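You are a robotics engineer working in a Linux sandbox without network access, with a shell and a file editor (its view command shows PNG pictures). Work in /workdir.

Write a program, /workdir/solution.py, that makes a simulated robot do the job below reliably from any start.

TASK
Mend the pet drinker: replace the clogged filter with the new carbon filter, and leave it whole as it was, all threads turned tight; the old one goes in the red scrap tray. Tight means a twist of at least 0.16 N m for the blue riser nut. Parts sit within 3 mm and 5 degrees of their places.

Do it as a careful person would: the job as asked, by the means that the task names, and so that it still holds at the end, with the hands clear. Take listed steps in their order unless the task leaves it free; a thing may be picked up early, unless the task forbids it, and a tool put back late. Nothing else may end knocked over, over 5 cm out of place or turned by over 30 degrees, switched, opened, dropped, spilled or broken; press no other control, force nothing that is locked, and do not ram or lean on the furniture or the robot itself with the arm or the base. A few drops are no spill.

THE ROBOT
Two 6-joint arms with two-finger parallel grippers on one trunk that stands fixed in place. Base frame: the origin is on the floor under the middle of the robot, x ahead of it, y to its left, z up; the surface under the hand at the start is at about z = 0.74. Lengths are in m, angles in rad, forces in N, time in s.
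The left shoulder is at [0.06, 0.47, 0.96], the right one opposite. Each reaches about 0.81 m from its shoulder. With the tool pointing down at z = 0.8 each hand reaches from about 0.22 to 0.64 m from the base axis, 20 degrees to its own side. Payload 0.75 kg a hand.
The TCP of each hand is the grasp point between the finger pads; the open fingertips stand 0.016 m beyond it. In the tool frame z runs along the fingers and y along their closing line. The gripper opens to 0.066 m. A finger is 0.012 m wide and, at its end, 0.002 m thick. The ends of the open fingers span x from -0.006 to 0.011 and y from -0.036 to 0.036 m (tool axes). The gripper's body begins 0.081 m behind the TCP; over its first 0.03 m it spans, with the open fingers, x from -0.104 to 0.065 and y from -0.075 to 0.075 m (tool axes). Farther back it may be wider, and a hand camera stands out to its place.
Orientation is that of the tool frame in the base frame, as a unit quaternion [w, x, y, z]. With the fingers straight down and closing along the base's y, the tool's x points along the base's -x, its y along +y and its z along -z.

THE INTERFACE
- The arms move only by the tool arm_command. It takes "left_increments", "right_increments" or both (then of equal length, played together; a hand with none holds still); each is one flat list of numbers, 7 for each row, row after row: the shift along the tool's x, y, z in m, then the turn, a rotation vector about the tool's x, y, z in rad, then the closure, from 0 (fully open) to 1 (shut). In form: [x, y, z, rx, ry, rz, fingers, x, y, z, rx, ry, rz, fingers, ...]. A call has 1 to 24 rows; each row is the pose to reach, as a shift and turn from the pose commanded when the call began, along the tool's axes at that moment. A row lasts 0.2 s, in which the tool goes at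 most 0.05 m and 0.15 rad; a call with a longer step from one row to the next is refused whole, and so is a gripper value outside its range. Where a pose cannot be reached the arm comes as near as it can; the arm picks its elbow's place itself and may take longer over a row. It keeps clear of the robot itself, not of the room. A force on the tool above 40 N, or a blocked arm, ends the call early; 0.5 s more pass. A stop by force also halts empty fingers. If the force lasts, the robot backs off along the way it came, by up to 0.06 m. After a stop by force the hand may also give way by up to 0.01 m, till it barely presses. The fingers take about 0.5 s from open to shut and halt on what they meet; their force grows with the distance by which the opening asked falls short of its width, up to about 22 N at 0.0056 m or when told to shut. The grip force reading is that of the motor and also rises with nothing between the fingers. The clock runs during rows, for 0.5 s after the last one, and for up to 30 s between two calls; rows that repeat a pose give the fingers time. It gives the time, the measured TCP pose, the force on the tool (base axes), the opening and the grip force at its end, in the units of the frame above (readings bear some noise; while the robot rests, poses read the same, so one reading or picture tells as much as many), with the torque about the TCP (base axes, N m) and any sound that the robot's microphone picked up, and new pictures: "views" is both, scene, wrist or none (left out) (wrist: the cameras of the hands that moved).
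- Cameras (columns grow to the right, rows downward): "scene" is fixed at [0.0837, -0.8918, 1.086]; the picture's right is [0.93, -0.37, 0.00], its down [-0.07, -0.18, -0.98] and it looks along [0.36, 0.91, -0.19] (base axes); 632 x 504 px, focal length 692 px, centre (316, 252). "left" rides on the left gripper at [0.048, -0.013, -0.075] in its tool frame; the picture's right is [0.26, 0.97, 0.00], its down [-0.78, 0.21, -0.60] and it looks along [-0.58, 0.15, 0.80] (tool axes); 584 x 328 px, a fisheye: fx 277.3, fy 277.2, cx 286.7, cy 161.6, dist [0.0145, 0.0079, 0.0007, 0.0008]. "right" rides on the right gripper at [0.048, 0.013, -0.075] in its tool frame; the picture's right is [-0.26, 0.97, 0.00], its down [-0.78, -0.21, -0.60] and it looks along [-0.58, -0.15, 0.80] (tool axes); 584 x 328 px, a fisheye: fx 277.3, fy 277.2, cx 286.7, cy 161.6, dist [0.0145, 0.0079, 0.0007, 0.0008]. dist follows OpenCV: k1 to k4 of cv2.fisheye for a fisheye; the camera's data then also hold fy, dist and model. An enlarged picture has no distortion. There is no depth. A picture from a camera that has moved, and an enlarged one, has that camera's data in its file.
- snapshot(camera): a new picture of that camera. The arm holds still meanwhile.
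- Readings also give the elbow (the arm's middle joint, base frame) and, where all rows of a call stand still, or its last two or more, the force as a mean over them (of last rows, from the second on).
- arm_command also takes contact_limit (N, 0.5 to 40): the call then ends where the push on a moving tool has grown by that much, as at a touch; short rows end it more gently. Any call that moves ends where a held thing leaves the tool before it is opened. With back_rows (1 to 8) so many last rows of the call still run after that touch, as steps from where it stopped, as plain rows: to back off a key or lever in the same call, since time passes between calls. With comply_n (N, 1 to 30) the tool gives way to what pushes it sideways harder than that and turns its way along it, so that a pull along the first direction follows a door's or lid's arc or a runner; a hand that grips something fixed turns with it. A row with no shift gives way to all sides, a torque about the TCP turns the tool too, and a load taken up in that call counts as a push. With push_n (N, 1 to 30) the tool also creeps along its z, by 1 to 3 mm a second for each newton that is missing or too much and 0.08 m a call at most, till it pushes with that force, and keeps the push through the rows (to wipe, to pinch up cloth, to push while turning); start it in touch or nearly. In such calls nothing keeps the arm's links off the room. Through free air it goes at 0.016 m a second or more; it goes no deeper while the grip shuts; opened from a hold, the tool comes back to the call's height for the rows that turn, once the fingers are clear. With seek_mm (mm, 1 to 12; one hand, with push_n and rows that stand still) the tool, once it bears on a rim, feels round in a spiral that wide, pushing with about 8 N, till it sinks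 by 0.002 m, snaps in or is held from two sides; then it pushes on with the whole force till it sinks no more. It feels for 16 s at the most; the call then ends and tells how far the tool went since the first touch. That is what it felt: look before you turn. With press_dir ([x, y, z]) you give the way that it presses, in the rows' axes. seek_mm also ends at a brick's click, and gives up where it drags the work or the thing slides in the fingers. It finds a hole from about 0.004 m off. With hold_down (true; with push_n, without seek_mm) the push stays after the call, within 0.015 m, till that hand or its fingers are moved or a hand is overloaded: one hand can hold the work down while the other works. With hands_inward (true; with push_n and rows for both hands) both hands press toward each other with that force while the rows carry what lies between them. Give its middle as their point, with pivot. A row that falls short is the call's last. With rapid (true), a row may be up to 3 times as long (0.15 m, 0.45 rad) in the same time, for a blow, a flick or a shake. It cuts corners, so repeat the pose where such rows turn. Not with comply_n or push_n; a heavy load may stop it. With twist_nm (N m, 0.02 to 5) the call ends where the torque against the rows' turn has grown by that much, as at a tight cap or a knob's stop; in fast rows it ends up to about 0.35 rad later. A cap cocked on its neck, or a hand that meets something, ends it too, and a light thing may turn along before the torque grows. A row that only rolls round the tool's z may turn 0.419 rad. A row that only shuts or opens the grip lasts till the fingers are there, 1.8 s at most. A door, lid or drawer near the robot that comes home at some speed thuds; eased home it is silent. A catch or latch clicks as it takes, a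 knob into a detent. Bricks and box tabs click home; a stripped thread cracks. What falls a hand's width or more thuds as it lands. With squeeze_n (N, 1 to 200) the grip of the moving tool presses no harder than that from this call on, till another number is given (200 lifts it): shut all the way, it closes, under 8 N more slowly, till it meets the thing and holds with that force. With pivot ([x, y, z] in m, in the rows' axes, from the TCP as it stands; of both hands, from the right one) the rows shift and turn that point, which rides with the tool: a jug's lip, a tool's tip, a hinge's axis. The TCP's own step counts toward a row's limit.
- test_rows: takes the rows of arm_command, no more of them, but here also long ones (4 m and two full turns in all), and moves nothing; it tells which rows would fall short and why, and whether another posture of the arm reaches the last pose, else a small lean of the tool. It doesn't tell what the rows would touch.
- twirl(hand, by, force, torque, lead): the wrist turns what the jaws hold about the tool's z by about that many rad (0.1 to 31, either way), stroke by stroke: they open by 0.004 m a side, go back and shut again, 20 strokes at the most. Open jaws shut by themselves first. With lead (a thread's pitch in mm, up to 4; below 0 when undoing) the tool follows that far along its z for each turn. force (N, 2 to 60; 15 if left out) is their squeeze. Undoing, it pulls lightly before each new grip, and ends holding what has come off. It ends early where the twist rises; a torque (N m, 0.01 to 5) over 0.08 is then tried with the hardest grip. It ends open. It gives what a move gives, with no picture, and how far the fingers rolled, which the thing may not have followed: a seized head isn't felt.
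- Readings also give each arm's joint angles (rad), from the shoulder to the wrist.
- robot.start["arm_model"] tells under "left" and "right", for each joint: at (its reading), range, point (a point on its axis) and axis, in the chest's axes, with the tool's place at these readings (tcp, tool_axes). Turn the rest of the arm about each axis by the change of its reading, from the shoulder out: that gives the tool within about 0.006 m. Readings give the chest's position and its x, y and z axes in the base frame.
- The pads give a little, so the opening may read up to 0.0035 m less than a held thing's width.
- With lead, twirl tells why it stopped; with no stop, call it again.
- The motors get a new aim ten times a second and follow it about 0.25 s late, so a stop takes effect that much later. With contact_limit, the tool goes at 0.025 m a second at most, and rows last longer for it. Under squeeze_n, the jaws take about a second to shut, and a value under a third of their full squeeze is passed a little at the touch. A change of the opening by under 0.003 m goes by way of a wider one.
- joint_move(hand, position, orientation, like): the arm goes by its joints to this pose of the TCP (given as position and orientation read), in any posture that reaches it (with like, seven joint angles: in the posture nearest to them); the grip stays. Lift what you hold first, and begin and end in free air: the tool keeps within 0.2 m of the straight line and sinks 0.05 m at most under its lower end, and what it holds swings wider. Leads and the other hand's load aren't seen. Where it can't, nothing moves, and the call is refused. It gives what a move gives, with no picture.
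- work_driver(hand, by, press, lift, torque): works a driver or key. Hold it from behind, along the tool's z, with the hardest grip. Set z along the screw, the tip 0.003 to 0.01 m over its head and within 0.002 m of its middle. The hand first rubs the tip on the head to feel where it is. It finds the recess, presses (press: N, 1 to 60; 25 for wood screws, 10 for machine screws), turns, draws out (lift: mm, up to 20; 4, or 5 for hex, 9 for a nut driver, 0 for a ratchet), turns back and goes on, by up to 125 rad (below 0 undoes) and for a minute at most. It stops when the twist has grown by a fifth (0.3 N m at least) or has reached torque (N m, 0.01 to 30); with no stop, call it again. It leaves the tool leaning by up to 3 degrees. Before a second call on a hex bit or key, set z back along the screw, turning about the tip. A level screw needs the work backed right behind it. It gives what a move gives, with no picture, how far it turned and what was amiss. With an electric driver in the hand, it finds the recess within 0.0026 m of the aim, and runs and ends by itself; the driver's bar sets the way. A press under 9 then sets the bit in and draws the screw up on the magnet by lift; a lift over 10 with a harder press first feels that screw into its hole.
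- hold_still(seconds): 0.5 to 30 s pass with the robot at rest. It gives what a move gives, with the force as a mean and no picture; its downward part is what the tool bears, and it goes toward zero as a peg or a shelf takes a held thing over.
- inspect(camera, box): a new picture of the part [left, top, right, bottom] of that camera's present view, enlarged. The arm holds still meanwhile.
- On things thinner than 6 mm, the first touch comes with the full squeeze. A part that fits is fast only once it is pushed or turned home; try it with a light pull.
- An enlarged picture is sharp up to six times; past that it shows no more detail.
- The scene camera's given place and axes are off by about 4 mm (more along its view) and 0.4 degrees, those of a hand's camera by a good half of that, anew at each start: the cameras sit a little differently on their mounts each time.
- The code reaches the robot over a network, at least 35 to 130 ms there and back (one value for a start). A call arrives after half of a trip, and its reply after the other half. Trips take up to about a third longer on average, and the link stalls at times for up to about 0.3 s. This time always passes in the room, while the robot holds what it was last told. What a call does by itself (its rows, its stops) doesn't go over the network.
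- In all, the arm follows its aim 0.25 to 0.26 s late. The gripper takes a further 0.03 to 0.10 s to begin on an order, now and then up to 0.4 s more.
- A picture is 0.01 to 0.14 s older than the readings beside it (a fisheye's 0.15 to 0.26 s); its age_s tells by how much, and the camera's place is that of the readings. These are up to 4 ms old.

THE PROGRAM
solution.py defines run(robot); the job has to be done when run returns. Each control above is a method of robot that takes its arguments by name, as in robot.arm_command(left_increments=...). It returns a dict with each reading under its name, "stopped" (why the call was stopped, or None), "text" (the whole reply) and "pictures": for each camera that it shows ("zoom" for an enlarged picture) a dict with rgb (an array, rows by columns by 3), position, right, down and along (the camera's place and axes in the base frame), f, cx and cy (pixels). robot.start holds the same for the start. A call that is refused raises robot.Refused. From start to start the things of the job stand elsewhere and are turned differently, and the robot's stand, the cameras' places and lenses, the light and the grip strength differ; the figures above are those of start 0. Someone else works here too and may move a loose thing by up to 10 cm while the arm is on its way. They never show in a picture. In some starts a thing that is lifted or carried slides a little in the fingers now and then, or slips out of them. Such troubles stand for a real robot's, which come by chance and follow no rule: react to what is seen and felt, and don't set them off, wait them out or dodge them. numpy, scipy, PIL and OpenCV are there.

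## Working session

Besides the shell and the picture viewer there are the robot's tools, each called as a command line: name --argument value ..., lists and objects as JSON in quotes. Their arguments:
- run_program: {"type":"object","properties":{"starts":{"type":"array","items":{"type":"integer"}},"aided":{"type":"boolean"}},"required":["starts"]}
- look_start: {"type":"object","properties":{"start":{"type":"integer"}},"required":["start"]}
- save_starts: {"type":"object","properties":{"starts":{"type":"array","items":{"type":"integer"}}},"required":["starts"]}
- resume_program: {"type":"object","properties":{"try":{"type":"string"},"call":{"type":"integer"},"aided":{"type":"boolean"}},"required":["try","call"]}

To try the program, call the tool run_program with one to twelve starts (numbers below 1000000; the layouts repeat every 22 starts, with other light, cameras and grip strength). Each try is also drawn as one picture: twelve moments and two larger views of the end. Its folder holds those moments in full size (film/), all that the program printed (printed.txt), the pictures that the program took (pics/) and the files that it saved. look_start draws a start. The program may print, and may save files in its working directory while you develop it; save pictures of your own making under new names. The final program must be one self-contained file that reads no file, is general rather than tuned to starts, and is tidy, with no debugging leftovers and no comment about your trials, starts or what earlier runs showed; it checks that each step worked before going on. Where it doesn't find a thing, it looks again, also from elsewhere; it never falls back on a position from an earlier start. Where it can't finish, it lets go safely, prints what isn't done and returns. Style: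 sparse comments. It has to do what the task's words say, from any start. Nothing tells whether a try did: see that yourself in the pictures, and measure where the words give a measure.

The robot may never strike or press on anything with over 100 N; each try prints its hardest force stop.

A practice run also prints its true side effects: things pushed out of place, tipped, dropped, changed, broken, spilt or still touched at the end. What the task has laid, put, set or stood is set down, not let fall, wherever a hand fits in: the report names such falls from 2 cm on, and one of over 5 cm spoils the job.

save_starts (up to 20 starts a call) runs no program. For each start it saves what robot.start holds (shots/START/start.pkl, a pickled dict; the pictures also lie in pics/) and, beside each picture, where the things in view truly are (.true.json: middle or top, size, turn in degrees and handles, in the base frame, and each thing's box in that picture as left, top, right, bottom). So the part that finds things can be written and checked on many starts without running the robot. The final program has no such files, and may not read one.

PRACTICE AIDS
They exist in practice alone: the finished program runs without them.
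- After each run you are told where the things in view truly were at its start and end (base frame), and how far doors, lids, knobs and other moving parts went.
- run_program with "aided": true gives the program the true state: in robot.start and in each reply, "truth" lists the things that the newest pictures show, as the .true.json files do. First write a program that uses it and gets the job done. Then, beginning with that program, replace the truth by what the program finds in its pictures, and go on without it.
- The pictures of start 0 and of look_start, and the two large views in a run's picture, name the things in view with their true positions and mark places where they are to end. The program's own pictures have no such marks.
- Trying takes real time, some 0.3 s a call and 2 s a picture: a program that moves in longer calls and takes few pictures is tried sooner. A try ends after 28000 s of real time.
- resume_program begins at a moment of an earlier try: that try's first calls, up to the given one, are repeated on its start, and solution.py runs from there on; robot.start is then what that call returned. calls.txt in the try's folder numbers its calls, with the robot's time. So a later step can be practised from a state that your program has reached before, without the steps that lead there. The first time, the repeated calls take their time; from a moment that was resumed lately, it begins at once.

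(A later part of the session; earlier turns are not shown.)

```bash
cd /workdir; cat src/d_job.py
```

```text
# The drinker's board, and the places on it that are tried first, from the drinker's axis.
BOARD_SPAN = np.array([(-0.195, -0.4), (0.135, 0.4)])
HANDOVER = (-0.14, -0.08)
PLACES = {CAP: (-0.11, 0.33), LEAF: (-0.04, 0.345), NUT: (0.04, 0.345), DISH: (0.04, 0.21), SIEVE: (-0.128, 0.195)}
LEANS = np.radians([0, 10, 17, 24, 31])
HOVER = RISER_TOP + 0.04
TRAY_FLOOR = BOARD + 4 * MM
DISH_FLOOR = DISH.seat + 3 * MM
LEAD = 2 * MM / (2 * np.pi)
THREAD = 12 * MM
WRIST = 2.85
TIGHT = 0.26


class Job:
    def __init__(self, robot):
        self.robot = robot
        self.left, self.right = Arm(robot, 'left'), Arm(robot, 'right')
        self.stack, self.loose, self.yaws = [OLD, SIEVE, DISH, NUT, LEAF, CAP], {}, {}
        self.tank = self.middle = self.dish_yaw = self.busy = None
        self.tank_turn, self.doubted = 0.0, False
        self.to_do = [(self.remove, part) for part in self.stack[::-1]] + [(self.scrap, OLD)]
        self.to_do += [(self.fit, part) for part in (NEW, SIEVE, DISH, NUT, LEAF, CAP)] + [(self.scrap, OLD)]

    # Room to move

    def obstacles(self, but=None):
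        """Everything on the board, as upright tubes: middle, inner radius, outer radius and top."""
        places = [(part, place) for part, place in self.loose.items() if part is not but]
        things = []
        if self.tank is not None:
            places += [(part, at(self.tank, part.seat)) for part in self.stack + [TANK]]
            things += [(self.tank, 0, 7 * MM, RISER_TOP)]
        for part, place in places:
            things += [(place, part.hollow, part.radius, place[2] + part.height)]
            if part.hollow:
                things += [(place, 0, part.radius, place[2] + 3 * MM), (place, 0, part.hub / 2, place[2] + part.height * (part.hub > 0))]
        return things

    def lowest(self, points, p, gap, but=None):
        """The least height of the TCP over p at which these points, given from it, touch nothing."""
        z = BOARD - points[:, 2].min()
        for middle, inner, outer, top in self.obstacles(but):
            distance = np.linalg.norm(points[:, :2] + p[:2] - middle[:2], axis=1)
            over = (distance > inner - gap) & (distance < outer + gap)
            if over.any():
                z = max(z, top - points[over, 2].min())
        return z

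    def rest(self, arm):
        side = np.sign(arm.shoulder[1])
        self.travel(arm, np.array([0.42, side * 0.45, 0.97]), posture())

    def travel(self, arm, p, R):
        """Goes to the pose over everything in the way, and no higher than that takes."""
        other, self.busy = self.busy, None
        if other not in (None, arm):
            self.rest(other)
        self.busy = arm
        spin = UP * (yaw_of(R) - arm.yaw)
        tip = rotvec(rot(-spin) @ R @ arm.R.T)
        count = int(max(flat(arm.p, p) / 0.028, np.linalg.norm(spin + tip) / 0.11)) + 2
        poses = [(arm.p + (p - arm.p) * k, rot(spin * k) @ rot(tip * k) @ arm.R) for k in np.linspace(0, 1, count)]
        heights = []
        for p1, R1 in poses:
            points = hand_points(arm.opening if arm.held else FULL_OPENING) @ R1.T
            if arm.held:
                points = np.r_[points, R1 @ arm.foot + np.concatenate([circle(arm.held.radius * k, 0, 24) for k in (0, 0.3, 0.65, 1)])]
            heights.append(max(self.lowest(points, p1, 0.02, arm.held) + 0.012, BOARD + 0.025 - points[:, 2].min()))
        heights = maximum_filter1d(heights, 3)
        heights[0], heights[-1] = max(heights[0], arm.p[2]), max(heights[-1], p[2])
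        heights = np.minimum(np.maximum.accumulate(heights), np.maximum.accumulate(heights[::-1])[::-1])
        heights = np.maximum(heights, [p1[2] for p1, _ in poses])
        poses = [(at(p1, z), R1) for (p1, R1), z in zip(poses, heights)]
        arm.move(poses[0], *poses, poses[-1], (p, R), step=0.035, closure=None if arm.held else 0)

    def grip_pose(self, part, place, R):
        lean = np.hypot(*R[:2, 2])
        return place + UP * (part.tips + (4 + 4 * lean) * MM) - R @ [8 * MM * lean, 0, TIP - 4 * MM]

    def hold(self, arm, part, place, lean=0.0, slack=0.0):
        """An orientation in which the hand can work on the part at that place, or None."""
        outward = np.arctan2(*(place - arm.shoulder)[1::-1])
        farther = rot(UP * outward)[:, 0] * slack
        for yaw in np.radians([0, 20, -20, 40, -40, 65, -65, 90, -90, 115, -115]) + (outward if lean else 0):
            R = posture(yaw, lean)
            p, points = self.grip_pose(part, place, R), hand_points(part.hub + 0.022) @ R.T
            if (abs(yaw) < 2.2 and self.lowest(points[points[:, 2] > 0], p, 0.008 + slack / 2, part) < p[2] - 0.004
                    and self.lowest(points, p, 0.001 + slack / 2, part) < p[2] + 0.004
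                    and p[0] + points[:, 0].max() + slack < self.middle[0] + BOARD_SPAN[1, 0] + 0.06):
                return R if np.hypot(*p[:2]) > 0.22 + slack and all(arm.reaches(p + farther + UP * up, R) for up in (0, 0.05)) else None
        return None

    def leans(self, arm, part, *places, slack=0.005):
        """The leans with which the hand can work at all these places, least first."""
        return (lean for lean in LEANS if all(self.hold(arm, part, place, lean, slack) is not None for place in places))

    def serves(self, arm, part, place, slack=0.005):
        """The lean with which that hand can take the part from there to where it belongs, or None."""
        if arm is self.left:
            return None if self.hold(arm, part, place, 0, slack) is None else 0.0
        tray = self.loose.pop(TRAY)
        lean = next(self.leans(arm, part, place, at(tray, TRAY_FLOOR), slack=slack), None)
        self.loose[TRAY] = tray
        return lean

    def free_spot(self, part, arm, lean=0.0, taker=None):
        """A place where this hand can put the part down and from which the taker can carry on."""
        low, high = self.middle + BOARD_SPAN + np.array([[1], [-1]]) * (0.6 * part.radius + 0.015)
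        spots = np.mgrid[low[0]:high[0]:0.005, low[1]:high[1]:0.005].reshape(2, -1).T
        for middle, _, radius, _ in self.obstacles(part):
            spots = spots[np.linalg.norm(spots - middle[:2], axis=1) > radius + part.radius + 0.014]
        for hand in arm, taker or arm:
            spots = spots[np.linalg.norm(spots - hand.shoulder[:2], axis=1) < (0.575 if hand is self.left else 0.635)]
        wish = self.middle + (PLACES.get(part, HANDOVER) if taker is not self.right else HANDOVER)
        spots = spots[np.argsort(np.linalg.norm(spots - wish, axis=1))]
        while len(spots):
            spot = at(spots[0], BOARD)
            if self.hold(arm, part, spot, lean, 0.01) is not None and (not taker or self.serves(taker, part, spot, 0.012) is not None):
                return spot
            spots = spots[np.linalg.norm(spots - spots[0], axis=1) > 0.012]
        return None

    # Looking

    def sight(self, view, part, near, spread=0.015, rise=0.012):
        if part in self.stack and part is not CAP:
            view.hide(at(self.tank, 0) + np.r_[circle(7 * MM, part.seat + part.height), circle(7 * MM, RISER_TOP)])
        found = see(view, part, near, spread, rise)
        return found if found and found.p[0] < self.middle[0] + BOARD_SPAN[1, 0] + 0.03 else None

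    def search(self, part, hint, levels=(BOARD,)):
        """Looks over the board from place to place, beginning at the hint."""
        places = self.middle + np.array([(x, y) for x in (-0.15, -0.02, 0.1) for y in np.arange(-0.36, 0.4, 0.18)])
        order = np.linalg.norm(places - hint[:2], axis=1) + (places[:, 1] * hint[1] < 0)
        for place in [hint[:2], *places[np.argsort(order)]]:
            arm = min(self.left, self.right, key=lambda a: flat(place, a.shoulder))
            out = place - [0.04, 0] - arm.shoulder[:2]
            p = arm.shoulder[:2] + out * min(1, 0.52 / np.linalg.norm(out))
            self.travel(arm, at(p * max(1, 0.25 / np.linalg.norm(p)), 0.95), posture())
            view = arm.look(toward=at(place, BOARD))
            for z in levels:
                near, spread = (place, 0.2) if z == BOARD else (self.tank, TANK.radius)
                found = self.sight(view, part, at(near, z), spread, 0.03)
                if found:
                    return at(found.p, z)
        raise Trouble(f'the {part.name} is nowhere to be seen')

    def see_tank(self, view, spread=0.015):
        """Measures where the drinker stands, by its dish if that is on. Tells whether it was seen."""
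        dish = DISH not in self.loose and self.sight(view, DISH, at(self.tank, DISH.seat), spread, 0.015)
        found = dish or DISH not in self.stack and self.sight(view, TANK, at(self.tank, BOARD), spread, 0.015)
        if dish and self.dish_yaw is not None:
            self.tank_turn += wrap(dish.yaw - self.dish_yaw, 2 * np.pi / DISH.fold)
        if found:
            self.tank, self.dish_yaw = found.p[:2], dish.yaw if dish else None
        return bool(found)

    def over_tank(self):
        """Takes the empty left hand over the riser and measures its place from there."""
        arm = self.left
        for _ in range(5):
            if flat(arm.p, self.tank) > 4 * MM or abs(arm.p[2] - HOVER) > 0.008 or abs(arm.yaw) > 0.1 or arm.closure:
                self.travel(arm, at(self.tank, HOVER), posture())
            view = arm.look()
            if not self.see_tank(view, 0.12):
                self.tank = self.search(TANK, self.tank)[:2]
            elif flat(arm.p, self.tank) < 6 * MM:
                return view
        raise Trouble('the drinker cannot be made out')

    def over(self, arm, part, lean=0.0):
        """Takes the empty hand over a loose part and measures its place from there."""
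        for _ in range(6):
            place = self.loose[part]
            R = self.hold(arm, part, place, lean)
            if R is None:
                raise Setback(f'the {part.name} has to be reached in another way')
            self.travel(arm, self.grip_pose(part, place, R) + UP * 0.04, R)
            arm.find_mount()
            view = arm.look()
            found = self.sight(view, part, place, 0.04, 0.02) or self.sight(view, part, place, 0.12, 0.02)
            if not found:
                arm.move((arm.p + UP * 0.05, R))
                found = self.sight(arm.look(), part, place, 0.14, 0.02)
                if found:
                    self.loose[part] = at(found.p, place[2])
                else:
                    self.locate(part)
                if part in self.stack:
                    raise Setback(f'the {part.name} is on the riser')
                continue
            if arm is self.right and part.edge is whiteness and place[2] == BOARD and found.tilt < 9:
                self.loose[part] = arm.level(found, BOARD)
                if found.tilt < 1.5 and flat(found.p, place) < 0.012:
                    return self.loose[part], R
                continue
            self.loose[part] = at(found.p, place[2])
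            if flat(found.p, place) < 0.012:
                height = np.clip(found.p[2], place[2] - 0.012, place[2] + (0.02 if part.fold else 1.5 * MM))
                return at(found.p, height), rot(np.cross(UP, found.axis) * (part.fold > 0 and found.tilt > 3)) @ R
        raise Setback(f'the {part.name} does not keep its place')

    def over_tray(self, R, height):
        """Takes the right hand over the tray and measures its place from there."""
        arm = self.right
        for _ in range(3):
            tray = self.loose[TRAY]
            self.travel(arm, self.grip_pose(OLD, at(tray, TRAY_FLOOR), R) + UP * height, R)
            view = arm.look()
            found = self.sight(view, TRAY, tray, 0.04, 0.025)
            self.loose[TRAY] = at(found.p, BOARD) if found else self.search(TRAY, tray)
            if found and flat(found.p, tray) < 0.015:
                return view
        raise Setback('the tray does not keep its place')

    def locate(self, part):
        """Finds a part that is not where it was thought to be."""
        hint = self.loose.pop(part, self.tank)
        self.stack = [other for other in self.stack if other is not part]
        if flat(hint, self.tank) < 0.2:
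            self.travel(self.left, at(self.tank, HOVER), posture())
            view = self.left.look()
            self.see_tank(view, 0.04)
            if self.sight(view, part, at(self.tank, part.seat + 0.005), 0.006, 0.013):
                return self.stack.append(part)
        self.loose[part] = self.search(part, hint, [BOARD, DISH_FLOOR if DISH in self.stack else part.seat + 0.02])

    def in_hand(self, arm, view=None):
        """Measures how the held part sits in the fingers."""
        found = see(view or arm.look(), arm.held, arm.load, 0.01, 0.012)
        if found:
            arm.foot = arm.R.T @ (found.p - arm.p)
        return found

    def survey(self):
        arm = self.left
        found = see(arm.view_of(self.robot.start['pictures']['left']), DISH, at(arm.p, DISH.seat), 0.45, 0.035)
        self.rest(self.right)
        for y in (0.1, 0.25, 0.0, 0.4):
            if not found:
                self.travel(arm, np.array([0.3, y, 1.03]), posture())
                found = see(arm.look(), DISH, at(arm.p, DISH.seat), 0.45, 0.035)
        if not found:
            raise Trouble('the drinker is nowhere to be seen')
        self.tank = self.middle = arm.level(found, DISH.seat)[:2]
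        for _ in range(5):
            self.travel(arm, at(self.tank, HOVER), posture())
            arm.find_mount()
            view = arm.look()
            found = next(filter(None, (self.sight(view, DISH, at(self.tank, DISH.seat + z), 0.12, 0.03) for z in (0, 0.012, -0.012))), None)
            if found:
                self.tank = self.middle = arm.level(found, DISH.seat)[:2]
                if arm.mounted and found.tilt < 0.7 and abs(found.p[2] - DISH.seat) < 2 * MM and flat(arm.p, self.tank) < 0.01:
                    break
        for part, side in (NEW, (-0.1, -0.18)), (TRAY, (0.0, -0.3)):
            self.loose[part] = self.search(part, self.middle + side)
        for lean in islice(self.leans(self.right, NEW, self.loose[NEW], slack=0.02), 1):
            with suppress(Setback):
                self.over(self.right, NEW, lean)

    # Handling

    def grip(self, arm, part, place, R):
        p = self.grip_pose(part, place, R)
        arm.move((at(p, arm.p[2]), R), (p + UP * 0.008, R), closure=1 - (part.hub + 0.02) / FULL_OPENING, step=0.015)
        arm.move((p + UP * MM, R), step=0.004)
        arm.settle(p, R)
        arm.grasp(part)
        arm.foot = arm.R.T @ (place - arm.p)

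    def take(self, arm, part, lean=0.0):
        place, R = self.over(arm, part, lean)
        self.grip(arm, part, place, R)
        arm.move((arm.p + UP * 0.02, arm.R), step=0.007)
        return self.in_hand(arm)

    def let_go(self, arm, z):
        arm.open(arm.opening + 0.014)
        arm.move((at(arm.p, z), arm.R), step=0.015)
        arm.open(FULL_OPENING)

    def set_down(self, arm, spot, R):
< truncated lines 286-290 >
...xis, UP)) @ arm.R
        arm.move((spot + UP * 0.009 - R @ arm.foot, R), step=0.012)
        arm.settle(spot + UP * 0.009 - R @ arm.foot, R, across=2 * MM, height=4 * MM)
        arm.lower(spot - UP * 3 * MM, beyond=0, contact_limit=15)
        self.loose[part] = at(arm.load, spot[2])
        self.let_go(arm, arm.p[2] + 0.04)
        found = self.sight(arm.look(), part, self.loose[part])
        if not found:
            raise Setback(f'the {part.name} is not where it was put')
        self.loose[part] = at(found.p, spot[2])

    def park(self, arm, lean=0.0, spot=None):
        """Puts the held part down on a free place of the board."""
        part = arm.held
        for taker in self.right if part is OLD else self.left, arm if arm is self.left else None, None:
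            spot = self.free_spot(part, arm, lean, taker) if spot is None else spot
        R = None if spot is None else self.hold(arm, part, spot, lean)
        if R is None:
            raise Trouble(f'there is no room for the {part.name}')
        self.set_down(arm, spot, R)

    def pass_on(self, part, taker):
        """Moves a part to where the taker can use it."""
        for arm in sorted((self.left, self.right), key=lambda a: a is not self.left):
            for lean in self.leans(arm, part, self.loose[part], slack=0.003):
                spot = self.free_spot(part, arm, lean, taker)
                if spot is not None:
                    self.take(arm, part, lean)
                    return self.park(arm, lean, spot)
        raise Trouble(f'the {part.name} cannot be reached or passed on')

    # The nut

    def regrip_nut(self, wrist, z):
        """Rolls the open hand to that wrist angle and grips the nut about its axis. Returns the nut's height."""
        arm = self.left
        arm.open(0.052)
        arm.roll(wrist - arm.q[5])
        view = arm.look()
        if not self.see_tank(view):
            raise Setback('the drinker is not where it was')
        nut = self.sight(view, NUT, at(self.tank, z), 0.006)
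        if nut and abs(nut.p[2] - z) > 2.5 * MM:
            z = float(np.clip(nut.p[2], NUT.seat, NUT.seat + THREAD))
        arm.settle(self.grip_pose(NUT, at(self.tank, z), DOWN), posture(arm.yaw), across=1.2 * MM, height=2.5 * MM)
        arm.grasp(NUT)
        arm.held = None
        return z

    def unscrew(self, z):
        arm = self.left
        arm.held, straight = None, arm.q[5]
        if z > NUT.seat:  # A nut that has fallen on its thread binds unless it is first turned in a little.
            arm.roll(-0.8, step=0.2, twist_nm=0.15)
        arm.roll(straight + 0.6 - arm.q[5], step=0.08)
        z += 0.6 * LEAD
        for _ in range(12):
            last = z + (straight + WRIST) * LEAD > NUT.seat + THREAD + 0.5 * MM and arm.q[5] < straight
            turn = (straight if last else WRIST) - arm.q[5]
            arm.roll(turn, rise=0.8 * turn * LEAD, twist_nm=0.25)
            if arm.stopped:
                raise Setback('the nut does not turn')
            z += turn * LEAD
            if last:
                low = arm.p[2]
                arm.move((arm.p + UP * 0.006, arm.R), step=0.002, touching=True)
                if arm.push > -7 and arm.p[2] > low + 2 * MM:
                    arm.held = NUT
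                    return
                arm.move((at(arm.p, low), arm.R), step=0.003, touching=True)
                z -= 2 * MM
            z += self.regrip_nut(-WRIST, min(z, NUT.seat + THREAD)) - min(z, NUT.seat + THREAD)
        raise Setback('the nut does not come off')

    def tighten(self):
        arm = self.left
        nut = self.sight(self.over_tank(), NUT, at(self.tank, NUT.seat + THREAD / 2), 0.006)
        if not nut:
            self.locate(NUT)
            raise Setback('the nut is not on the riser')
        z = float(np.clip(nut.p[2] + MM, NUT.seat, NUT.seat + THREAD))
        arm.move((self.grip_pose(NUT, at(self.tank, z), DOWN) + UP * 2 * MM, DOWN), closure=0.2, step=0.012)
        free = [0.08]
        for _ in range(12):
            z = self.regrip_nut(WRIST, z)
            arm.move((arm.p - UP * 2 * MM, arm.R), touching=True)
            while arm.q[5] > 0.1 - WRIST:
                slow = z < NUT.seat + 4 * MM
                before, turn = arm.q[5], max(-WRIST - arm.q[5], -1.45 if slow else -6)
                arm.roll(turn, rise=turn * LEAD, step=0.066 if slow else 0.3, twist_nm=0.11)
                z = max(z + (arm.q[5] - before) * LEAD, NUT.seat)
                if not arm.stopped and arm.twist < np.median(free) + 0.08:
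                    free.append(arm.twist)
                elif self.cinch(np.median(free) + TIGHT, z):
                    self.let_go(arm, HOVER)
                    return arm.roll(-arm.yaw)
        raise Setback('the nut does not go tight')

    def cinch(self, twist, z):
        """Turns on in small steps until the wrist reads that twist. Tells whether it did."""
        arm = self.left
        if arm.q[5] < 0.8 - WRIST:
            self.regrip_nut(0, z)
        arm.move((arm.p - UP * 2 * MM, arm.R), touching=True)
        turn, readings = self.tank_turn, []
        for step in range(14):
            arm.roll(-0.055)
            readings.append(arm.twist)
            if arm.twist > twist + 0.03 or (step and min(readings[-2:]) > twist - 0.02):
                return True
            if step >= 4 and max(readings) < twist - TIGHT + 0.07:
                return False
            if step % 3 == 2:
                self.see_tank(arm.look())
                if abs(self.tank_turn - turn) > 0.2:
                    break
        return np.median(readings[-3:]) > twist - 0.07

    # The steps of the job

    def remove(self, part):
        arm = self.left
        if part not in self.stack:
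            if flat(self.loose[part], self.tank) < TANK.radius + part.radius:
                self.pass_on(part, self.left)
            return
        found = self.sight(self.over_tank(), part, at(self.tank, part.seat + 0.005), 0.006, 0.013)
        if not found:
            self.locate(part)
            raise Setback(f'the {part.name} is not seen on the riser')
        self.yaws.setdefault(NEW if part is OLD else part, found.yaw - self.tank_turn)
        z = part.seat if part is CAP or found.p[2] < part.seat + 4.5 * MM else found.p[2]
        self.grip(arm, part, at(self.tank, z), DOWN)
        if part is NUT:
            self.unscrew(z)
        self.stack.remove(part)
        self.dish_yaw = self.dish_yaw if DISH in self.stack else None
        arm.move((arm.p + UP * 0.008, arm.R), step=0.003)
        self.draw_off()
        self.park(arm)

    def draw_off(self):
        """Lifts the held part clear of the riser."""
        arm = self.left
        for _ in range(4):
            if arm.load[2] > RISER_TOP + 0.007:
                return
            arm.move((at(self.tank, RISER_TOP + 0.013) - arm.R @ arm.foot, arm.R), step=0.005, touching=True, contact_limit=9)
        raise Setback(f'the {arm.held.name} does not come off the riser')

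    def scrap(self, part):
        arm = self.right
        for _ in range(3):
            tray = self.loose.pop(TRAY)
            lean = next(self.leans(arm, part, at(tray, TRAY_FLOOR)), None)
            R = self.hold(arm, part, at(tray, TRAY_FLOOR), lean or 0)
            self.loose[TRAY] = tray
            if R is None:
                raise Trouble('the tray is out of reach')
            if flat(self.loose[part], tray) < 0.03:
                found = self.sight(self.over_tray(R, 0.07), part, at(self.loose[TRAY], TRAY_FLOOR), 0.02, 0.02)
                if found and found.tilt < 6 and found.p[2] < TRAY_FLOOR + 0.012:
                    return
            if self.serves(arm, part, self.loose[part]) is None:
                self.pass_on(part, arm)
            self.over(arm, part, self.serves(arm, part, self.loose[part], 0) or 0)
            self.over_tray(R, 0.07)
            lean = self.serves(arm, part, self.loose[part])
            if lean is not None:
                self.take(arm, part, lean)
                self.lay_in_tray(lean)
        raise Setback('the clogged filter does not lie flat in the tray')

    def lay_in_tray(self, lean):
        arm, tray = self.right, self.loose.pop(TRAY)
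        R = self.hold(arm, OLD, at(tray, TRAY_FLOOR), lean)
        self.loose[TRAY] = tray
        if R is None:
            raise Setback('the tray has to be reached in another way')
        self.travel(arm, at(tray, TRAY_FLOOR + 0.045) - R @ arm.foot, R)
        view = arm.hide_load(arm.look())
        found = self.sight(view, TRAY, tray, 0.04, 0.025) or self.sight(view, TRAY, tray, 0.12, 0.025)
        if found and flat(found.p, tray) > 0.012:
            self.loose[TRAY] = at(found.p, BOARD)
            raise Setback('the tray is not where it was')
        self.set_down(arm, at(tray, TRAY_FLOOR), R)

    def work_in(self, top, shift):
        """Feels the held part's bore onto the riser, whose tip it meets at that height. Tells whether it went on."""
        arm, z = self.left, top - 2 * MM
        for radius in np.array([1.5, 2, 2.5, 3, 3.5]) * MM:
            arm.circle_down(at(self.tank + shift, z), radius)
            if arm.load[2] < top - 4.5 * MM or arm.push > 7:
                break
            z = min(z, arm.load[2]) - 3 * MM if arm.push < 3 else arm.load[2] - 2 * MM
        return arm.load[2] < top - 4.5 * MM

    def slip_on(self, part, found):
        """Puts the held part over the riser and lowers it to its seat."""
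        arm = self.left
        yaw = wrap(self.yaws[part] + self.tank_turn - found.yaw + arm.yaw, 2 * np.pi / part.fold) if found and part.fold else 0
        R, top = posture(yaw), RISER_TOP - part.mouth
        self.travel(arm, at(self.tank, top + 0.012) - R @ arm.foot, R)
        for shift in np.array([(0, 0), (0, 0), (-2.5, 0), (2.5, 0), (0, 2.5), (0, -2.5)]) * MM:
            view = arm.look()
            found = self.in_hand(arm, view)
            if found and part.fold and found.tilt > 2.5:
                if found.tilt > 12:
                    raise Setback(f'the {part.name} sits askew in the fingers')
                R = rot(np.cross(found.axis, UP)) @ arm.R
            if DISH in self.stack and not self.see_tank(arm.hide_load(view)):
                raise Setback('the drinker is not where it was')
            arm.settle(at(self.tank + shift, top + 0.006) - R @ arm.foot, R, across=1.8 * MM, height=3 * MM)
            if self.work_in(top, shift):
                break
            arm.move((at(arm.p, arm.p[2] + top + 0.01 - arm.load[2]), R), step=0.005)
        else:
            raise Setback(f'the {part.name} does not go on the riser')
        seat = part.seat + (THREAD if part is NUT else 0)
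        for _ in range(3):
            if arm.load[2] > seat + 0.012:
                arm.move((at(self.tank, seat + 0.005) - arm.R @ arm.foot, arm.R), step=0.008, touching=True, contact_limit=12)
        if part is CAP:
            self.press_cap()
        elif arm.load[2] < seat + 0.012:
            arm.lower(at(arm.load, seat - 0.003), firm=5, beyond=0)
        if arm.load[2] > seat + 0.005:
            raise Setback(f'the {part.name} sticks on the riser')
        self.loose.pop(part, None)
        self.stack.append(part)
        self.let_go(arm, HOVER)

    def press_cap(self):
        arm = self.left
        for depth in np.array([3, 5, 7, 9, 11, 13]) * MM:
            if arm.push > (10 if 'snap' in arm.told else 24):
                break
            arm.move((arm.p - UP * depth, arm.R), step=0.003, touching=True)

    def seated(self, part):
        found = self.sight(self.over_tank(), part, at(self.tank, part.seat + 0.003), 0.006, 0.015)
        if part is CAP:
            return found and ('snap' in self.left.told or self.doubted)
        return found and found.tilt < 4 and found.p[2] < part.seat + (4.5 if part is NUT else 3) * MM

    def fit(self, part):
        arm = self.left
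        arm.told = ''
        if part not in self.stack:
            if self.serves(arm, part, self.loose[part]) is None:
                self.pass_on(part, arm)
            if self.busy is not arm or flat(arm.p, self.tank) > 0.01:
                self.over_tank()
            self.slip_on(part, self.take(arm, part))
        if part is NUT:
            self.tighten()
        if not self.seated(part):
            self.doubted = True
            self.remove(part)
            raise Setback(f'the {part.name} was not seated')

    def free_hand(self):
        """Puts down or lets go of what the working hand holds, and lifts it clear."""
        arm = self.busy
        if arm.held:
            on_riser = flat(arm.p, self.tank) < 0.02
            if on_riser:
                self.draw_off()
            else:
                arm.move((arm.p + UP * 0.02, arm.R), step=0.01)
            self.park(arm, LEANS[np.argmin(np.abs(LEANS - np.arccos(-arm.R[2, 2])))] * (not on_riser))
        else:
            arm.open(min(FULL_OPENING, max(arm.opening + 0.014, 0.03)))
            arm.move((at(arm.p, max(arm.p[2], min(arm.p[2] + 0.06, HOVER))), arm.R), step=0.015)
            if abs(arm.q[5]) > 2:
                arm.roll(-arm.q[5])

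    def persist(self, step, part):
        self.doubted, failed, lost = False, False, None
        for _ in range(8):
            try:
                if failed:
                    self.free_hand()
                if lost is not None:
                    self.loose[part] = lost
                    self.locate(part)
                    lost = None
                return step(part)
            except Setback as setback:
                failed = True
                lost = self.busy.load if isinstance(setback, Slip) else lost
                print(f'{setback}: trying again')
        raise Trouble(f'the {part.name} gave trouble too often')

    def run(self):
        self.survey()
        while self.to_do:
            if self.to_do[0][0] == self.scrap and NEW not in self.stack and self.serves(self.right, OLD, self.loose[OLD]) is None:
                self.to_do[:2] = self.to_do[1::-1]
            self.persist(*self.to_do[0])
            self.to_do.pop(0)
        self.rest(self.busy)

    def leave_load(self):
        """Lowers what could not be put away until it bears on something, and lets go."""
        arm = self.busy
        if arm.held:
            arm.lower(at(arm.load, BOARD), contact_limit=6)
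            self.let_go(arm, arm.p[2] + 0.05)

    def give_up(self, reason):
        for action in (self.free_hand, self.leave_load, lambda: self.rest(self.busy)) if self.busy else ():
            with suppress(Trouble, self.robot.Refused):
                action()
        steps = dict.fromkeys(f'{step.__name__} the {part.name}' for step, part in self.to_do)
        print(f'Not finished, as {reason}. Not done: {", ".join(steps) or "moving the hands clear"}.')


def run(robot):
    job = Job(robot)
    try:
        job.run()
        print('The drinker is mended.')
    except (Trouble, robot.Refused) as reason:
        job.give_up(reason)
```

```bash
cd /workdir; sed -n 280,295p src/d_job.py; cat src/dbg.py; cat my/drop.py my/x5.py; cat build.sh; ls runs | tail -40
```

```text
    def let_go(self, arm, z):
        arm.open(arm.opening + 0.014)
        arm.move((at(arm.p, z), arm.R), step=0.015)
        arm.open(FULL_OPENING)

    def set_down(self, arm, spot, R):
        part = arm.held
        self.travel(arm, spot + UP * 0.04 - R @ arm.foot, R)
        found = self.in_hand(arm)
        if found and part.fold and 3 < found.tilt < 20:
            R = rot(np.cross(found.axis, UP)) @ arm.R
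        arm.move((spot + UP * 0.009 - R @ arm.foot, R), step=0.012)
        arm.settle(spot + UP * 0.009 - R @ arm.foot, R, across=2 * MM, height=4 * MM)
        arm.lower(spot - UP * 3 * MM, beyond=0, contact_limit=15)
        self.loose[part] = at(arm.load, spot[2])
        self.let_go(arm, arm.p[2] + 0.04)


import pickle, time, traceback, functools
np.set_printoptions(precision=1, suppress=True, linewidth=200)
LOG, TRUTH, OUT, NOW = [], {}, [], dict(n=0, t=0, tag='')
NAMES = {'cap': 'orange spout cap', 'leaf': 'green leaf spout', 'nut': 'blue riser nut', 'dish': 'white drinking dish', 'sieve': 'steel hair sieve', 'clogged filter': 'clogged filter', 'new filter': 'carbon filter', 'tank': 'pet drinker tank', 'tray': 'red scrap tray'}
def say(*a):
    OUT.append('%3d %4.0f ' % (NOW['n'], NOW['t']) + ' '.join(str(x) for x in a))
    open('trace.txt', 'a').write(OUT[-1] + '\n')
class Spy:
    def __init__(self, robot):
        self._r = robot; self.start = robot.start; self.Refused = robot.Refused
        self.note(robot.start)
    def note(self, r):
        for t in r.get('truth', []) or []: TRUTH[t['name']] = t
        NOW['t'] = r.get('time', NOW['t'])
    def __getattr__(self, name):
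        f = getattr(self._r, name)
        def call(**kw):
            r = f(**kw); NOW['n'] += 1; self.note(r)
            extra = [l for l in r['text'].split('\n') if not l.startswith(('time:', 'left_', 'right_', 'chest', 'left joints allow', 'right joints allow')) and 'times; it has an f' not in l and l.strip() and not l.startswith(('stops so far', 'stopped in'))]
            if extra or r.get('stopped'): say('   !!', r.get('stopped'), ' / '.join(extra))
            if name == 'arm_command':
                s = 'left' if 'left_increments' in kw else 'right'
                say('      .', s[0], len(kw[s + '_increments']) // 7, np.array(r[s + '_position']) * 1e3, 'j7 %.2f op %.1f' % (r[s + '_joint angles'][6], r[s + '_opening'] * 1e3), 'F', r[s + '_ft_force'], 'Tz', r[s + '_ft_torque'][2])
            return r
        return call
_see = see
def see(view, part, near, spread=0.015, rise=0.012):
    t = time.process_time(); f = _see(view, part, near, spread, rise); T = TRUTH.get(NAMES[part.name])
    if NOW.get('rgb') is not view.rgb:
        NOW['rgb'] = view.rgb
        LOG.append(dict(n=NOW['n'], tag=NOW['tag'], view=dict({k: v for k, v in view.__dict__.items() if k not in ('grey', 'smooth', 'clear')}, rgb=cv2.imencode('.webp', view.rgb, [cv2.IMWRITE_WEBP_QUALITY, 97])[1]), asks=[]))
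    LOG[-1]['asks'].append(dict(part=part.name, near=np.array(near), spread=spread, rise=rise, clear=np.packbits(view.clear), found=f and dict(f.__dict__), truth=T))
    say('    see', part.name, np.array(near) * 1e3, f and ((f.p - near) * 1e3, np.degrees(f.axis[:2]), 'yaw %.1f sup %.2f' % (np.degrees(f.yaw), f.support)), T and (T.get('centre'), T.get('yaw'), T.get('tilt')), '%.1fs' % (time.process_time() - t))
    return f
def _wrap(cls, name, depth):
    f = getattr(cls, name)
    def g(self, *a, **k):
        say(' ' * depth + name, *[x.name if isinstance(x, Part) else x.side if isinstance(x, Arm) else np.round(x, 3).tolist() if isinstance(x, (float, np.ndarray)) and np.ndim(x) < 2 else '' for x in a])
        if depth == 0: NOW['tag'] = name + ' ' + (a[0].name if a else '')
        try: return f(self, *a, **k)
        except Trouble as e:
            say(' ' * depth + 'TROUBLE in', name, e); raise
    g.__name__ = name; setattr(cls, name, g)
for _n in 'survey remove scrap fit free_hand'.split(): _wrap(Job, _n, 0)
for _n in 'search locate over over_tank let_go over_tray pass_on park press_cap work_in draw_off lay_in_tray grip set_down slip_on unscrew tighten cinch regrip_nut'.split(): _wrap(Job, _n, 2)
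_persist = Job.persist
def persist(self, step, part):
    state = {k: v for k, v in self.__dict__.items() if k not in ('robot', 'left', 'right', 'busy', 'stack', 'loose', 'yaws', 'to_do')}
    pickle.dump(dict(job=state, to_do=[(f.__name__, p.name) for f, p in self.to_do], busy=self.busy.side, stack=[p.name for p in self.stack], loose={p.name: v for p, v in self.loose.items()}, yaws={p.name: v for p, v in self.yaws.items()},
        arms={a.side: {k: v for k, v in a.__dict__.items() if k not in ('robot', 'lens')} for a in (self.left, self.right)}),
        open('state_%d_%s_%s.pkl' % (NOW['n'], getattr(step, '__name__', ''), part.name.split()[0]), 'wb'))
    return _persist(self, step, part)
Job.persist = persist
_run = run
def run(robot):
    try: _run(Spy(robot))
    except Trouble as e: print('TROUBLE', e)
    except Exception: say(traceback.format_exc()); print(traceback.format_exc()[-700:])
    finally:
        pickle.dump(LOG, open('log.pkl', 'wb'))

DROP = dict(on=None, n=0, rng=None)
_send = Arm.send
def send(self, aims, closure=None, **options):
    job = DROP.get('job')
    if DROP['on'] and self.held and len(aims) > 8 and not options and DROP.get('travel'):
        feet = np.array([self.forward(q)[0] + self.shift_error + self.R @ self.foot for q in aims])
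        d = np.linalg.norm(feet[:, :2] - job.tank, axis=1)
        lo, hi = DROP['on']
        ok = [k for k in range(2, min(len(aims), 21)) if lo <= d[k] <= hi and feet[k, 2] > BOARD + 0.05]
        if ok:
            k = DROP['rng'].choice(ok); DROP['on'] = None; part = self.held; self.held = None
            aims = (list(aims) + [aims[-1]] * 3)[:k + 2]
            p0, R0, _ = self.forward(self.aim); self.aim = aims[-1].copy()
            self.command([[*(R0.T @ (p - p0)), *rotvec(R0.T @ R), 1 if i < k - 1 else 1 - (part.hub + .008) / FULL_OPENING] for i, (p, R, _) in enumerate(map(self.forward, aims))])
            self.open(0)
            DROP['last'] = part, d[k], feet[k, 2]
            raise Slip(f'the {part.name} slipped out of the fingers')
    return _send(self, aims, closure, **options)
Arm.send = send
_travel = Job.travel
def travel(self, *a):
    DROP['travel'] = True
    try: return _travel(self, *a)
    finally: DROP['travel'] = False
Job.travel = travel
_free = Job.free_hand
def free_hand(self):
    _free(self)
    if DROP.get('last'):
        part, d, z = DROP.pop('last'); TRUTH.pop(NAMES[part.name], None)
        pics = {}
        for cam in ('scene', self.busy.side): pics[cam] = self.robot.snapshot(camera=cam)['pictures'][cam]['rgb']
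        T = TRUTH.get(NAMES[part.name]); DROP['n'] += 1; DROP['truth'] = T
        for cam, rgb in pics.items(): cv2.imwrite('drop%d_%s_%s.jpg' % (DROP['n'], part.name.split()[0], cam), rgb[..., ::-1])
        say('DROPPED', DROP['n'], part.name, 'at d %.0f z %.0f ->' % (d * 1e3, z * 1e3), T and ('d %.0f z %.0f tilt %s' % (1e3 * flat(T['centre'], TRUTH['pet drinker tank']['centre']), T['centre'][2] * 1e3, T.get('tilt')), T['centre']))
Job.free_hand = free_hand
def run(robot):
    robot = Spy(robot)
    job = DROP['job'] = Job(robot); arm = job.left; seed = int(robot.start['left_position'][0] * 1e4); rng = DROP['rng'] = np.random.default_rng(seed)
    DATA = []
    class Bad(Trouble): pass
    def carry(part):
        if part in job.stack: return job.remove(part)
        if job.serves(arm, part, job.loose[part]) is None:
            on, DROP['on'] = DROP['on'], None
            job.pass_on(part, arm); DROP['on'] = on
        if DROP['on']:
            job.take(arm, part)
            job.travel(arm, at(job.tank, RISER_TOP - part.mouth + .012) - DOWN @ arm.foot, DOWN)
            job.park(arm)
    def shots(part):
        views = []
        arm.move((at(arm.p, 1.0), arm.R), closure=0)
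        for d in (-0.08, 0.14), (-0.02, 0.06), (-0.13, -0.03), (-0.2, 0.1):
            arm.move((at(job.tank + d, 1.0), posture()))
            v = arm.view_of(robot.snapshot(camera='left')['pictures']['left']); z = arm.look(toward=at(job.tank, .8))
            views.append([{k: x for k, x in w.__dict__.items() if k not in ('grey', 'smooth')} for w in (v, z)])
        robot.snapshot(camera='scene')
        DATA.append(dict(part=part.name, n=NOW['n'], views=views, truth=dict(TRUTH), tank=job.tank.copy(), loose={p.name: v for p, v in job.loose.items() if p is not part}, stack=[p.name for p in job.stack if p is not part]))
        pickle.dump(DATA, open('data.pkl', 'wb'))
    _locate = Job.locate
    def locate(self, part):
        T = DROP.pop('truth', None)
        if T and (T.get('tilt', 0) > 12 or T['centre'][2] < .73 or flat(T['centre'], job.tank) < .08 and part.radius > .04 and flat(T['centre'], job.tank) > .012):
            shots(part); raise Bad(T)
        _locate(self, part)
    Job.locate = locate
    def present(part):
        M = np.array([0.3, 0.0, 1.03]); other = job.right
        job.take(arm, part)
        arm.move((at(arm.p, 1.03), arm.R), (M + [0.03, .2, 0], posture()))
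        R = rot([-np.pi / 2, 0, 0]) @ DOWN
        arm.move((M + [0, .03, 0], R)); say('giver q', arm.q, arm.p * 1e3, np.degrees(rotvec(arm.R @ R.T)))
        other.move((M + [0.03, -.25, 0], posture()))
        S = rot([np.pi / 2, 0, 0]) @ posture(-np.pi / 2)
        for gap in .09, .05:
            other.move((arm.load + [0, -gap, 0], S)); say('taker q', other.q, other.p * 1e3, np.degrees(rotvec(other.R @ S.T)))
            v = other.look(); robot.snapshot(camera='scene')
            DATA.append(dict(part=part.name, present=dict(load=arm.load, R=arm.R, view={k: x for k, x in v.__dict__.items() if k not in ('grey', 'smooth')}), truth=dict(TRUTH)))
        other.move((other.p + [0, -.08, 0], S)); other.move((M + [0.03, -.25, 0], posture())); other.move((np.array([.42, -.45, .97]), posture()))
        arm.move((M + [0.03, .2, 0], posture()))
        job.park(arm)
    try:
        job.survey()
        small = seed % 3 == 0
        for part, n in (CAP, 4 * small), (LEAF, 4 * small), (NUT, 0), (DISH, 2 * small), (SIEVE, 3), (OLD, 3), (NEW, 3):
            if not n:
                job.persist(job.remove, part)
                if part is (LEAF if seed % 2 else CAP): job.persist(present, part)
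            bad = None
            for k in range(n):
                DROP['on'] = (0.01, 0.08 + part.radius)
                try:
                    job.persist(carry, part); say('RECOVERED', part.name)
                except Trouble as e:
                    say('LOST', part.name, e); job.loose.pop(part, None); job.stack = [p for p in job.stack if p is not part]
                    if arm.held: job.leave_load()
                    bad = TRUTH[NAMES[part.name]]
                    if bad['centre'][2] < .8: job.loose[part] = at(bad['centre'], BOARD + .02)
                    break
            DROP['on'] = None
            if bad and part.radius > .04 and flat(bad['centre'], job.tank) < .11: break
    except Exception: say(traceback.format_exc()); print(traceback.format_exc()[-300:])
    pickle.dump(DATA, open('data.pkl', 'wb'))
    print(' | '.join(l[9:22] for l in OUT if l[9:].startswith('LOST')))
#!/bin/sh
cd /workdir; if [ "$1" = final ]; then cat src/a_geom.py src/b_arm.py src/c_see.py src/d_job.py > solution.py; else cat src/a_geom.py src/b_arm.py src/c_see.py src/d_job.py src/dbg.py $1 > solution.py; fi
python3 -c "import solution"
020_start2
020_start3
020_start8
020_start9
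021_start110
021_start113
021_start119
021_start126
021_start127
021_start129
021_start135
021_start141
021_start147
021_start151
021_start152
021_start156
022_start221
022_start224
022_start225
022_start226
022_start227
022_start228
022_start230
022_start231
022_start232
022_start233
022_start234
022_start238
023_start0
023_start1
023_start10
023_start14
023_start2
023_start3
023_start4
023_start5
023_start6
023_start7
023_start8
023_start9
```

```bash
cd /workdir; grep -n "" runs/023_start1/trace.txt | awk -F: '{print}' | sed -n '/^[0-9]*: 7[6-9] /,/^[0-9]*: 9[3-4] /p' | cut -c1-260 | head -70
```

```text
117: 76  112     see cap [327.2 476.2 790.9] (array([-0.8, -0.2,  0.4]), array([0., 0.]), 'yaw -44.1 sup 0.98') ([0.326, 0.494, 0.8], -37.0, 6) 0.2s
118: 77  114       . l 4 [320.9 479.9 776.1] j7 2.85 op 20.8 F [-1.5, -0.8, 1.6] Tz -0.01
119: 78  115       . l 4 [323.  479.9 768.4] j7 2.88 op 20.8 F [-3.4, 0.4, 10.1] Tz -0.04
120: 78  115   let_go left 0.809
121: 79  116       . l 1 [323.  481.3 768. ] j7 2.89 op 33.9 F [-4.7, 2.1, 10.7] Tz -0.07
122: 80  118       . l 4 [323.8 481.  810.6] j7 2.37 op 34.5 F [0.0, -1.9, -1.7] Tz 0.0
123: 81  119       . l 1 [324.8 480.3 811.3] j7 2.39 op 65.5 F [0.6, -0.9, -0.8] Tz -0.03
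124: 82  119     see cap [326.6 480.5 749. ] (array([-3.7,  2.6, -0.4]), array([0. , 0.1]), 'yaw -19.2 sup 1.00') ([0.327, 0.503, 0.757], -36.0, 0) 0.2s
125: 82  119 RECOVERED cap
126: 82  119   over left cap 0.0
127: 83  120    !! None left hand out of reach, approached as far as the arm can: row 3 (row 3: the arm can't take that pose from this posture; short by 0.005 m and 0.087 rad)
128: 83  120       . l 9 [324.9 480.1 810.6] j7 2.17 op 65.5 F [-1.1, -0.3, -1.5] Tz 0.05
129: 84  120     see cap [322.9 483.1 749. ] (array([ 0.3,  0. , -0.4]), array([0. , 0.1]), 'yaw -2.1 sup 1.00') ([0.327, 0.503, 0.757], -36.0, 0) 0.2s
130: 84  120   grip left cap [0.323, 0.483, 0.749] 
131: 85  122    !! None left hand out of reach, approached as far as the arm can: row 1 (row 1: the arm can't take that pose from this posture; short by 0.013 m and 0.105 rad)
132: 85  122       . l 8 [323.1 479.9 809.5] j7 2.00 op 40.8 F [-0.9, -0.2, 0.1] Tz 0.08
133: 86  123    !! None left hand out of reach, approached as far as the arm can: row 3 (row 3: the arm can't take that pose from this posture; short by 0.005 m and 0.035 rad)
134: 86  123       . l 12 [318.5 473.6 805.5] j7 1.32 op 40.8 F [-2.4, 0.1, -0.3] Tz 0.04
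135: 87  124    !! None left hand out of reach, approached as far as the arm can: row 1 (row 1: the arm can't take that pose from this posture; short by 0.009 m and 0.087 rad)
136: 87  124       . l 4 [318.  473.5 803.6] j7 1.15 op 40.8 F [-1.8, 0.2, 1.0] Tz -0.01
137: 88  126    !! stopped in row 4 (left hand): the force on the tool passed its limit at 40 N (the readings are from after the stop); the commanded pose is now the measured one 
138: 88  126       . l 4 [324.1 475.1 781.8] j7 0.15 op 40.5 F [0.8, -0.5, 3.9] Tz 0.03
139: 88  126   TROUBLE in grip the left hand met something
140: 88  126 free_hand
141: 89  127       . l 1 [324.3 474.8 781.9] j7 0.15 op 54.7 F [1.5, 0.1, 0.7] Tz 0.06
142: 90  129       . l 5 [319.5 474.2 840.4] j7 0.08 op 54.7 F [0.6, -0.6, -2.8] Tz 0.04
143: 90  129   over left cap 0.0
144: 91  131       . l 6 [322.4 482.9 805.3] j7 0.13 op 65.6 F [-2.1, -0.6, 1.4] Tz -0.01
145: 92  131     see cap [323.2 483.2 749. ] (array([10.4, 19.9,  1. ]), array([ 0.1, -0.1]), 'yaw -21.0 sup 1.00') ([0.333, 0.507, 0.757], -35.0, 0) 0.3s
146: 93  133       . l 6 [333.5 501.6 807.9] j7 0.05 op 65.6 F [-2.3, -1.1, 0.8] Tz 0.02
```

```bash
cd /workdir; sed -n 84,118p runs/023_start1/trace.txt | cut -c1-260; ls runs/023_start1; sed -n 70,90p runs/023_start1/calls.txt | cut -c1-200
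```

```text
 54   81     see cap [321.2 482.4 772. ] (array([ 4.8, -0.1, -0.6]), array([ 0., -0.]), 'yaw -22.3 sup 0.98') ([0.325, 0.487, 0.779], -92.0, 1) 0.1s
 55   85    !! None heard: thud
 55   85       . l 15 [410.7 201.9 919.7] j7 0.75 op 28.6 F [-2.7, 2.9, -0.1] Tz -0.07
 56   86       . l 1 [411.5 201.2 919.9] j7 0.75 op 0.0 F [-2.2, 1.3, 0.0] Tz -0.04
 56   86 free_hand
 57   87       . l 1 [411.6 201.1 920. ] j7 0.75 op 29.8 F [-2.2, 1.8, 0.1] Tz -0.02
 58   88       . l 2 [410.  203.7 929.2] j7 0.75 op 29.8 F [0.0, 0.1, -2.1] Tz -0.02
 59   88    !! None taken
 60   88    !! None taken
 60   88 DROPPED 2 cap at d 78 z 897 -> ('d 113 z 757 tilt 0', [0.394, 0.259, 0.757])
 60   88   locate cap
 61   91       . l 8 [432.6 147.8 929.5] j7 0.79 op 66.2 F [-3.7, 3.6, -1.7] Tz -0.04
 62   91     see dish [433.3 148.3 843. ] (array([ 0.2, -0.2,  0.1]), array([-0., -0.]), 'yaw 11.6 sup 1.00') ([0.43, 0.152, 0.851], -90.0, 0) 0.1s
 62   91     see cap [433.5 148.1 893. ] None ([0.394, 0.259, 0.757], -94.0, 0) 0.2s
 62   91   search cap [0.415, 0.202, 0.901] 
 63   94       . l 8 [374.4 200.8 950.5] j7 0.79 op 66.2 F [2.3, -3.6, -0.7] Tz -0.01
 64   94     see cap [415.1 201.9 749. ] (array([-11.5,  52.7,  -1.7]), array([-0.,  0.]), 'yaw -44.9 sup 0.93') ([0.394, 0.259, 0.757], -94.0, 0) 0.4s
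 64   94   pass_on cap left
 64   94   over left cap 0.419
 65   98       . l 17 [404.6 256.9 810.5] j7 -0.66 op 66.2 F [1.3, -1.4, 1.3] Tz -0.03
 66   98     see cap [403.6 254.5 749. ] (array([-19.2,  -7.4,  -1. ]), array([0.2, 0.1]), 'yaw 19.5 sup 1.00') ([0.394, 0.259, 0.757], -94.0, 0) 0.2s
 67  101       . l 10 [381.2 248.  809. ] j7 -0.60 op 66.2 F [0.7, -1.2, 1.7] Tz -0.02
 68  101     see cap [384.4 247.1 749. ] (array([ 1.1, -3.2, -2.4]), array([0.1, 0. ]), 'yaw -0.3 sup 1.00') ([0.394, 0.259, 0.757], -94.0, 0) 0.2s
 68  101   grip left cap [0.385, 0.244, 0.747] 
 69  103       . l 5 [384.1 245.7 775.3] j7 -0.84 op 40.7 F [0.6, -0.6, 0.9] Tz 0.0
 70  104       . l 3 [384.7 246.5 767.4] j7 -0.88 op 40.7 F [-1.0, 0.2, 1.4] Tz -0.04
 71  105       . l 2 [384.1 245.8 767.5] j7 -0.89 op 40.7 F [-0.9, 0.6, 1.8] Tz 0.03
 72  106       . l 1 [384.1 246.5 767.2] j7 -0.83 op 20.8 F [-1.4, 0.9, 1.3] Tz -0.05
 73  108       . l 4 [384.5 245.5 788.1] j7 -0.65 op 20.8 F [0.7, -0.1, -2.1] Tz -0.01
 74  108     see cap [385.8 242.8 767.5] (array([ 1.6, -0.5, -0. ]), array([-0., -0.]), 'yaw 5.6 sup 1.00') ([0.394, 0.258, 0.778], -94.0, 0) 0.2s
 74  108   park left 0.419 [0.325, 0.48, 0.749]
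 74  108   set_down left [0.325, 0.48, 0.749] 
 75  112       . l 18 [322.5 475.6 811.4] j7 2.46 op 20.8 F [1.5, -0.8, -0.1] Tz 0.0
 76  112     see cap [327.2 476.2 790.9] (array([-0.8, -0.2,  0.4]), array([0., 0.]), 'yaw -44.1 sup 0.98') ([0.326, 0.494, 0.8], -37.0, 6) 0.2s
 77  114       . l 4 [320.9 479.9 776.1] j7 2.85 op 20.8 F [-1.5, -0.8, 1.6] Tz -0.01
calls.txt
data.pkl
drop10_clogged_left.jpg
drop10_clogged_scene.jpg
drop11_new_left.jpg
drop11_new_scene.jpg
drop12_new_left.jpg
drop12_new_scene.jpg
drop1_cap_left.jpg
drop1_cap_scene.jpg
drop2_cap_left.jpg
drop2_cap_scene.jpg
drop3_cap_left.jpg
drop3_cap_scene.jpg
drop4_leaf_left.jpg
drop4_leaf_scene.jpg
drop5_dish_left.jpg
drop5_dish_scene.jpg
drop6_dish_left.jpg
drop6_dish_scene.jpg
drop7_sieve_left.jpg
drop7_sieve_scene.jpg
drop8_sieve_left.jpg
drop8_sieve_scene.jpg
drop9_sieve_left.jpg
drop9_sieve_scene.jpg
film
film.png
pics
printed.txt
solution.py
state_119_carry_leaf.pkl
state_13_carry_cap.pkl
state_147_remove_nut.pkl
state_212_carry_dish.pkl
state_229_carry_dish.pkl
state_247_carry_sieve.pkl
state_265_carry_sieve.pkl
state_283_carry_sieve.pkl
state_301_carry_clogged.pkl
state_328_carry_new.pkl
state_365_carry_new.pkl
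state_46_carry_cap.pkl
state_82_carry_cap.pkl
trace.txt
70 104.2 s arm_command
71 105.2 s arm_command
72 106.2 s arm_command
73 107.6 s arm_command
74 107.7 s inspect
75 112.3 s arm_command
76 112.4 s inspect
77 114.0 s arm_command
78 115.4 s arm_command
79 116.4 s arm_command
80 117.8 s arm_command
81 118.8 s arm_command
82 118.8 s inspect
83 120.3 s arm_command
84 120.4 s inspect
85 121.8 s arm_command
86 123.4 s arm_command
87 124.3 s arm_command
88 126.0 s arm_command
89 127.0 s arm_command
90 128.6 s arm_command
```

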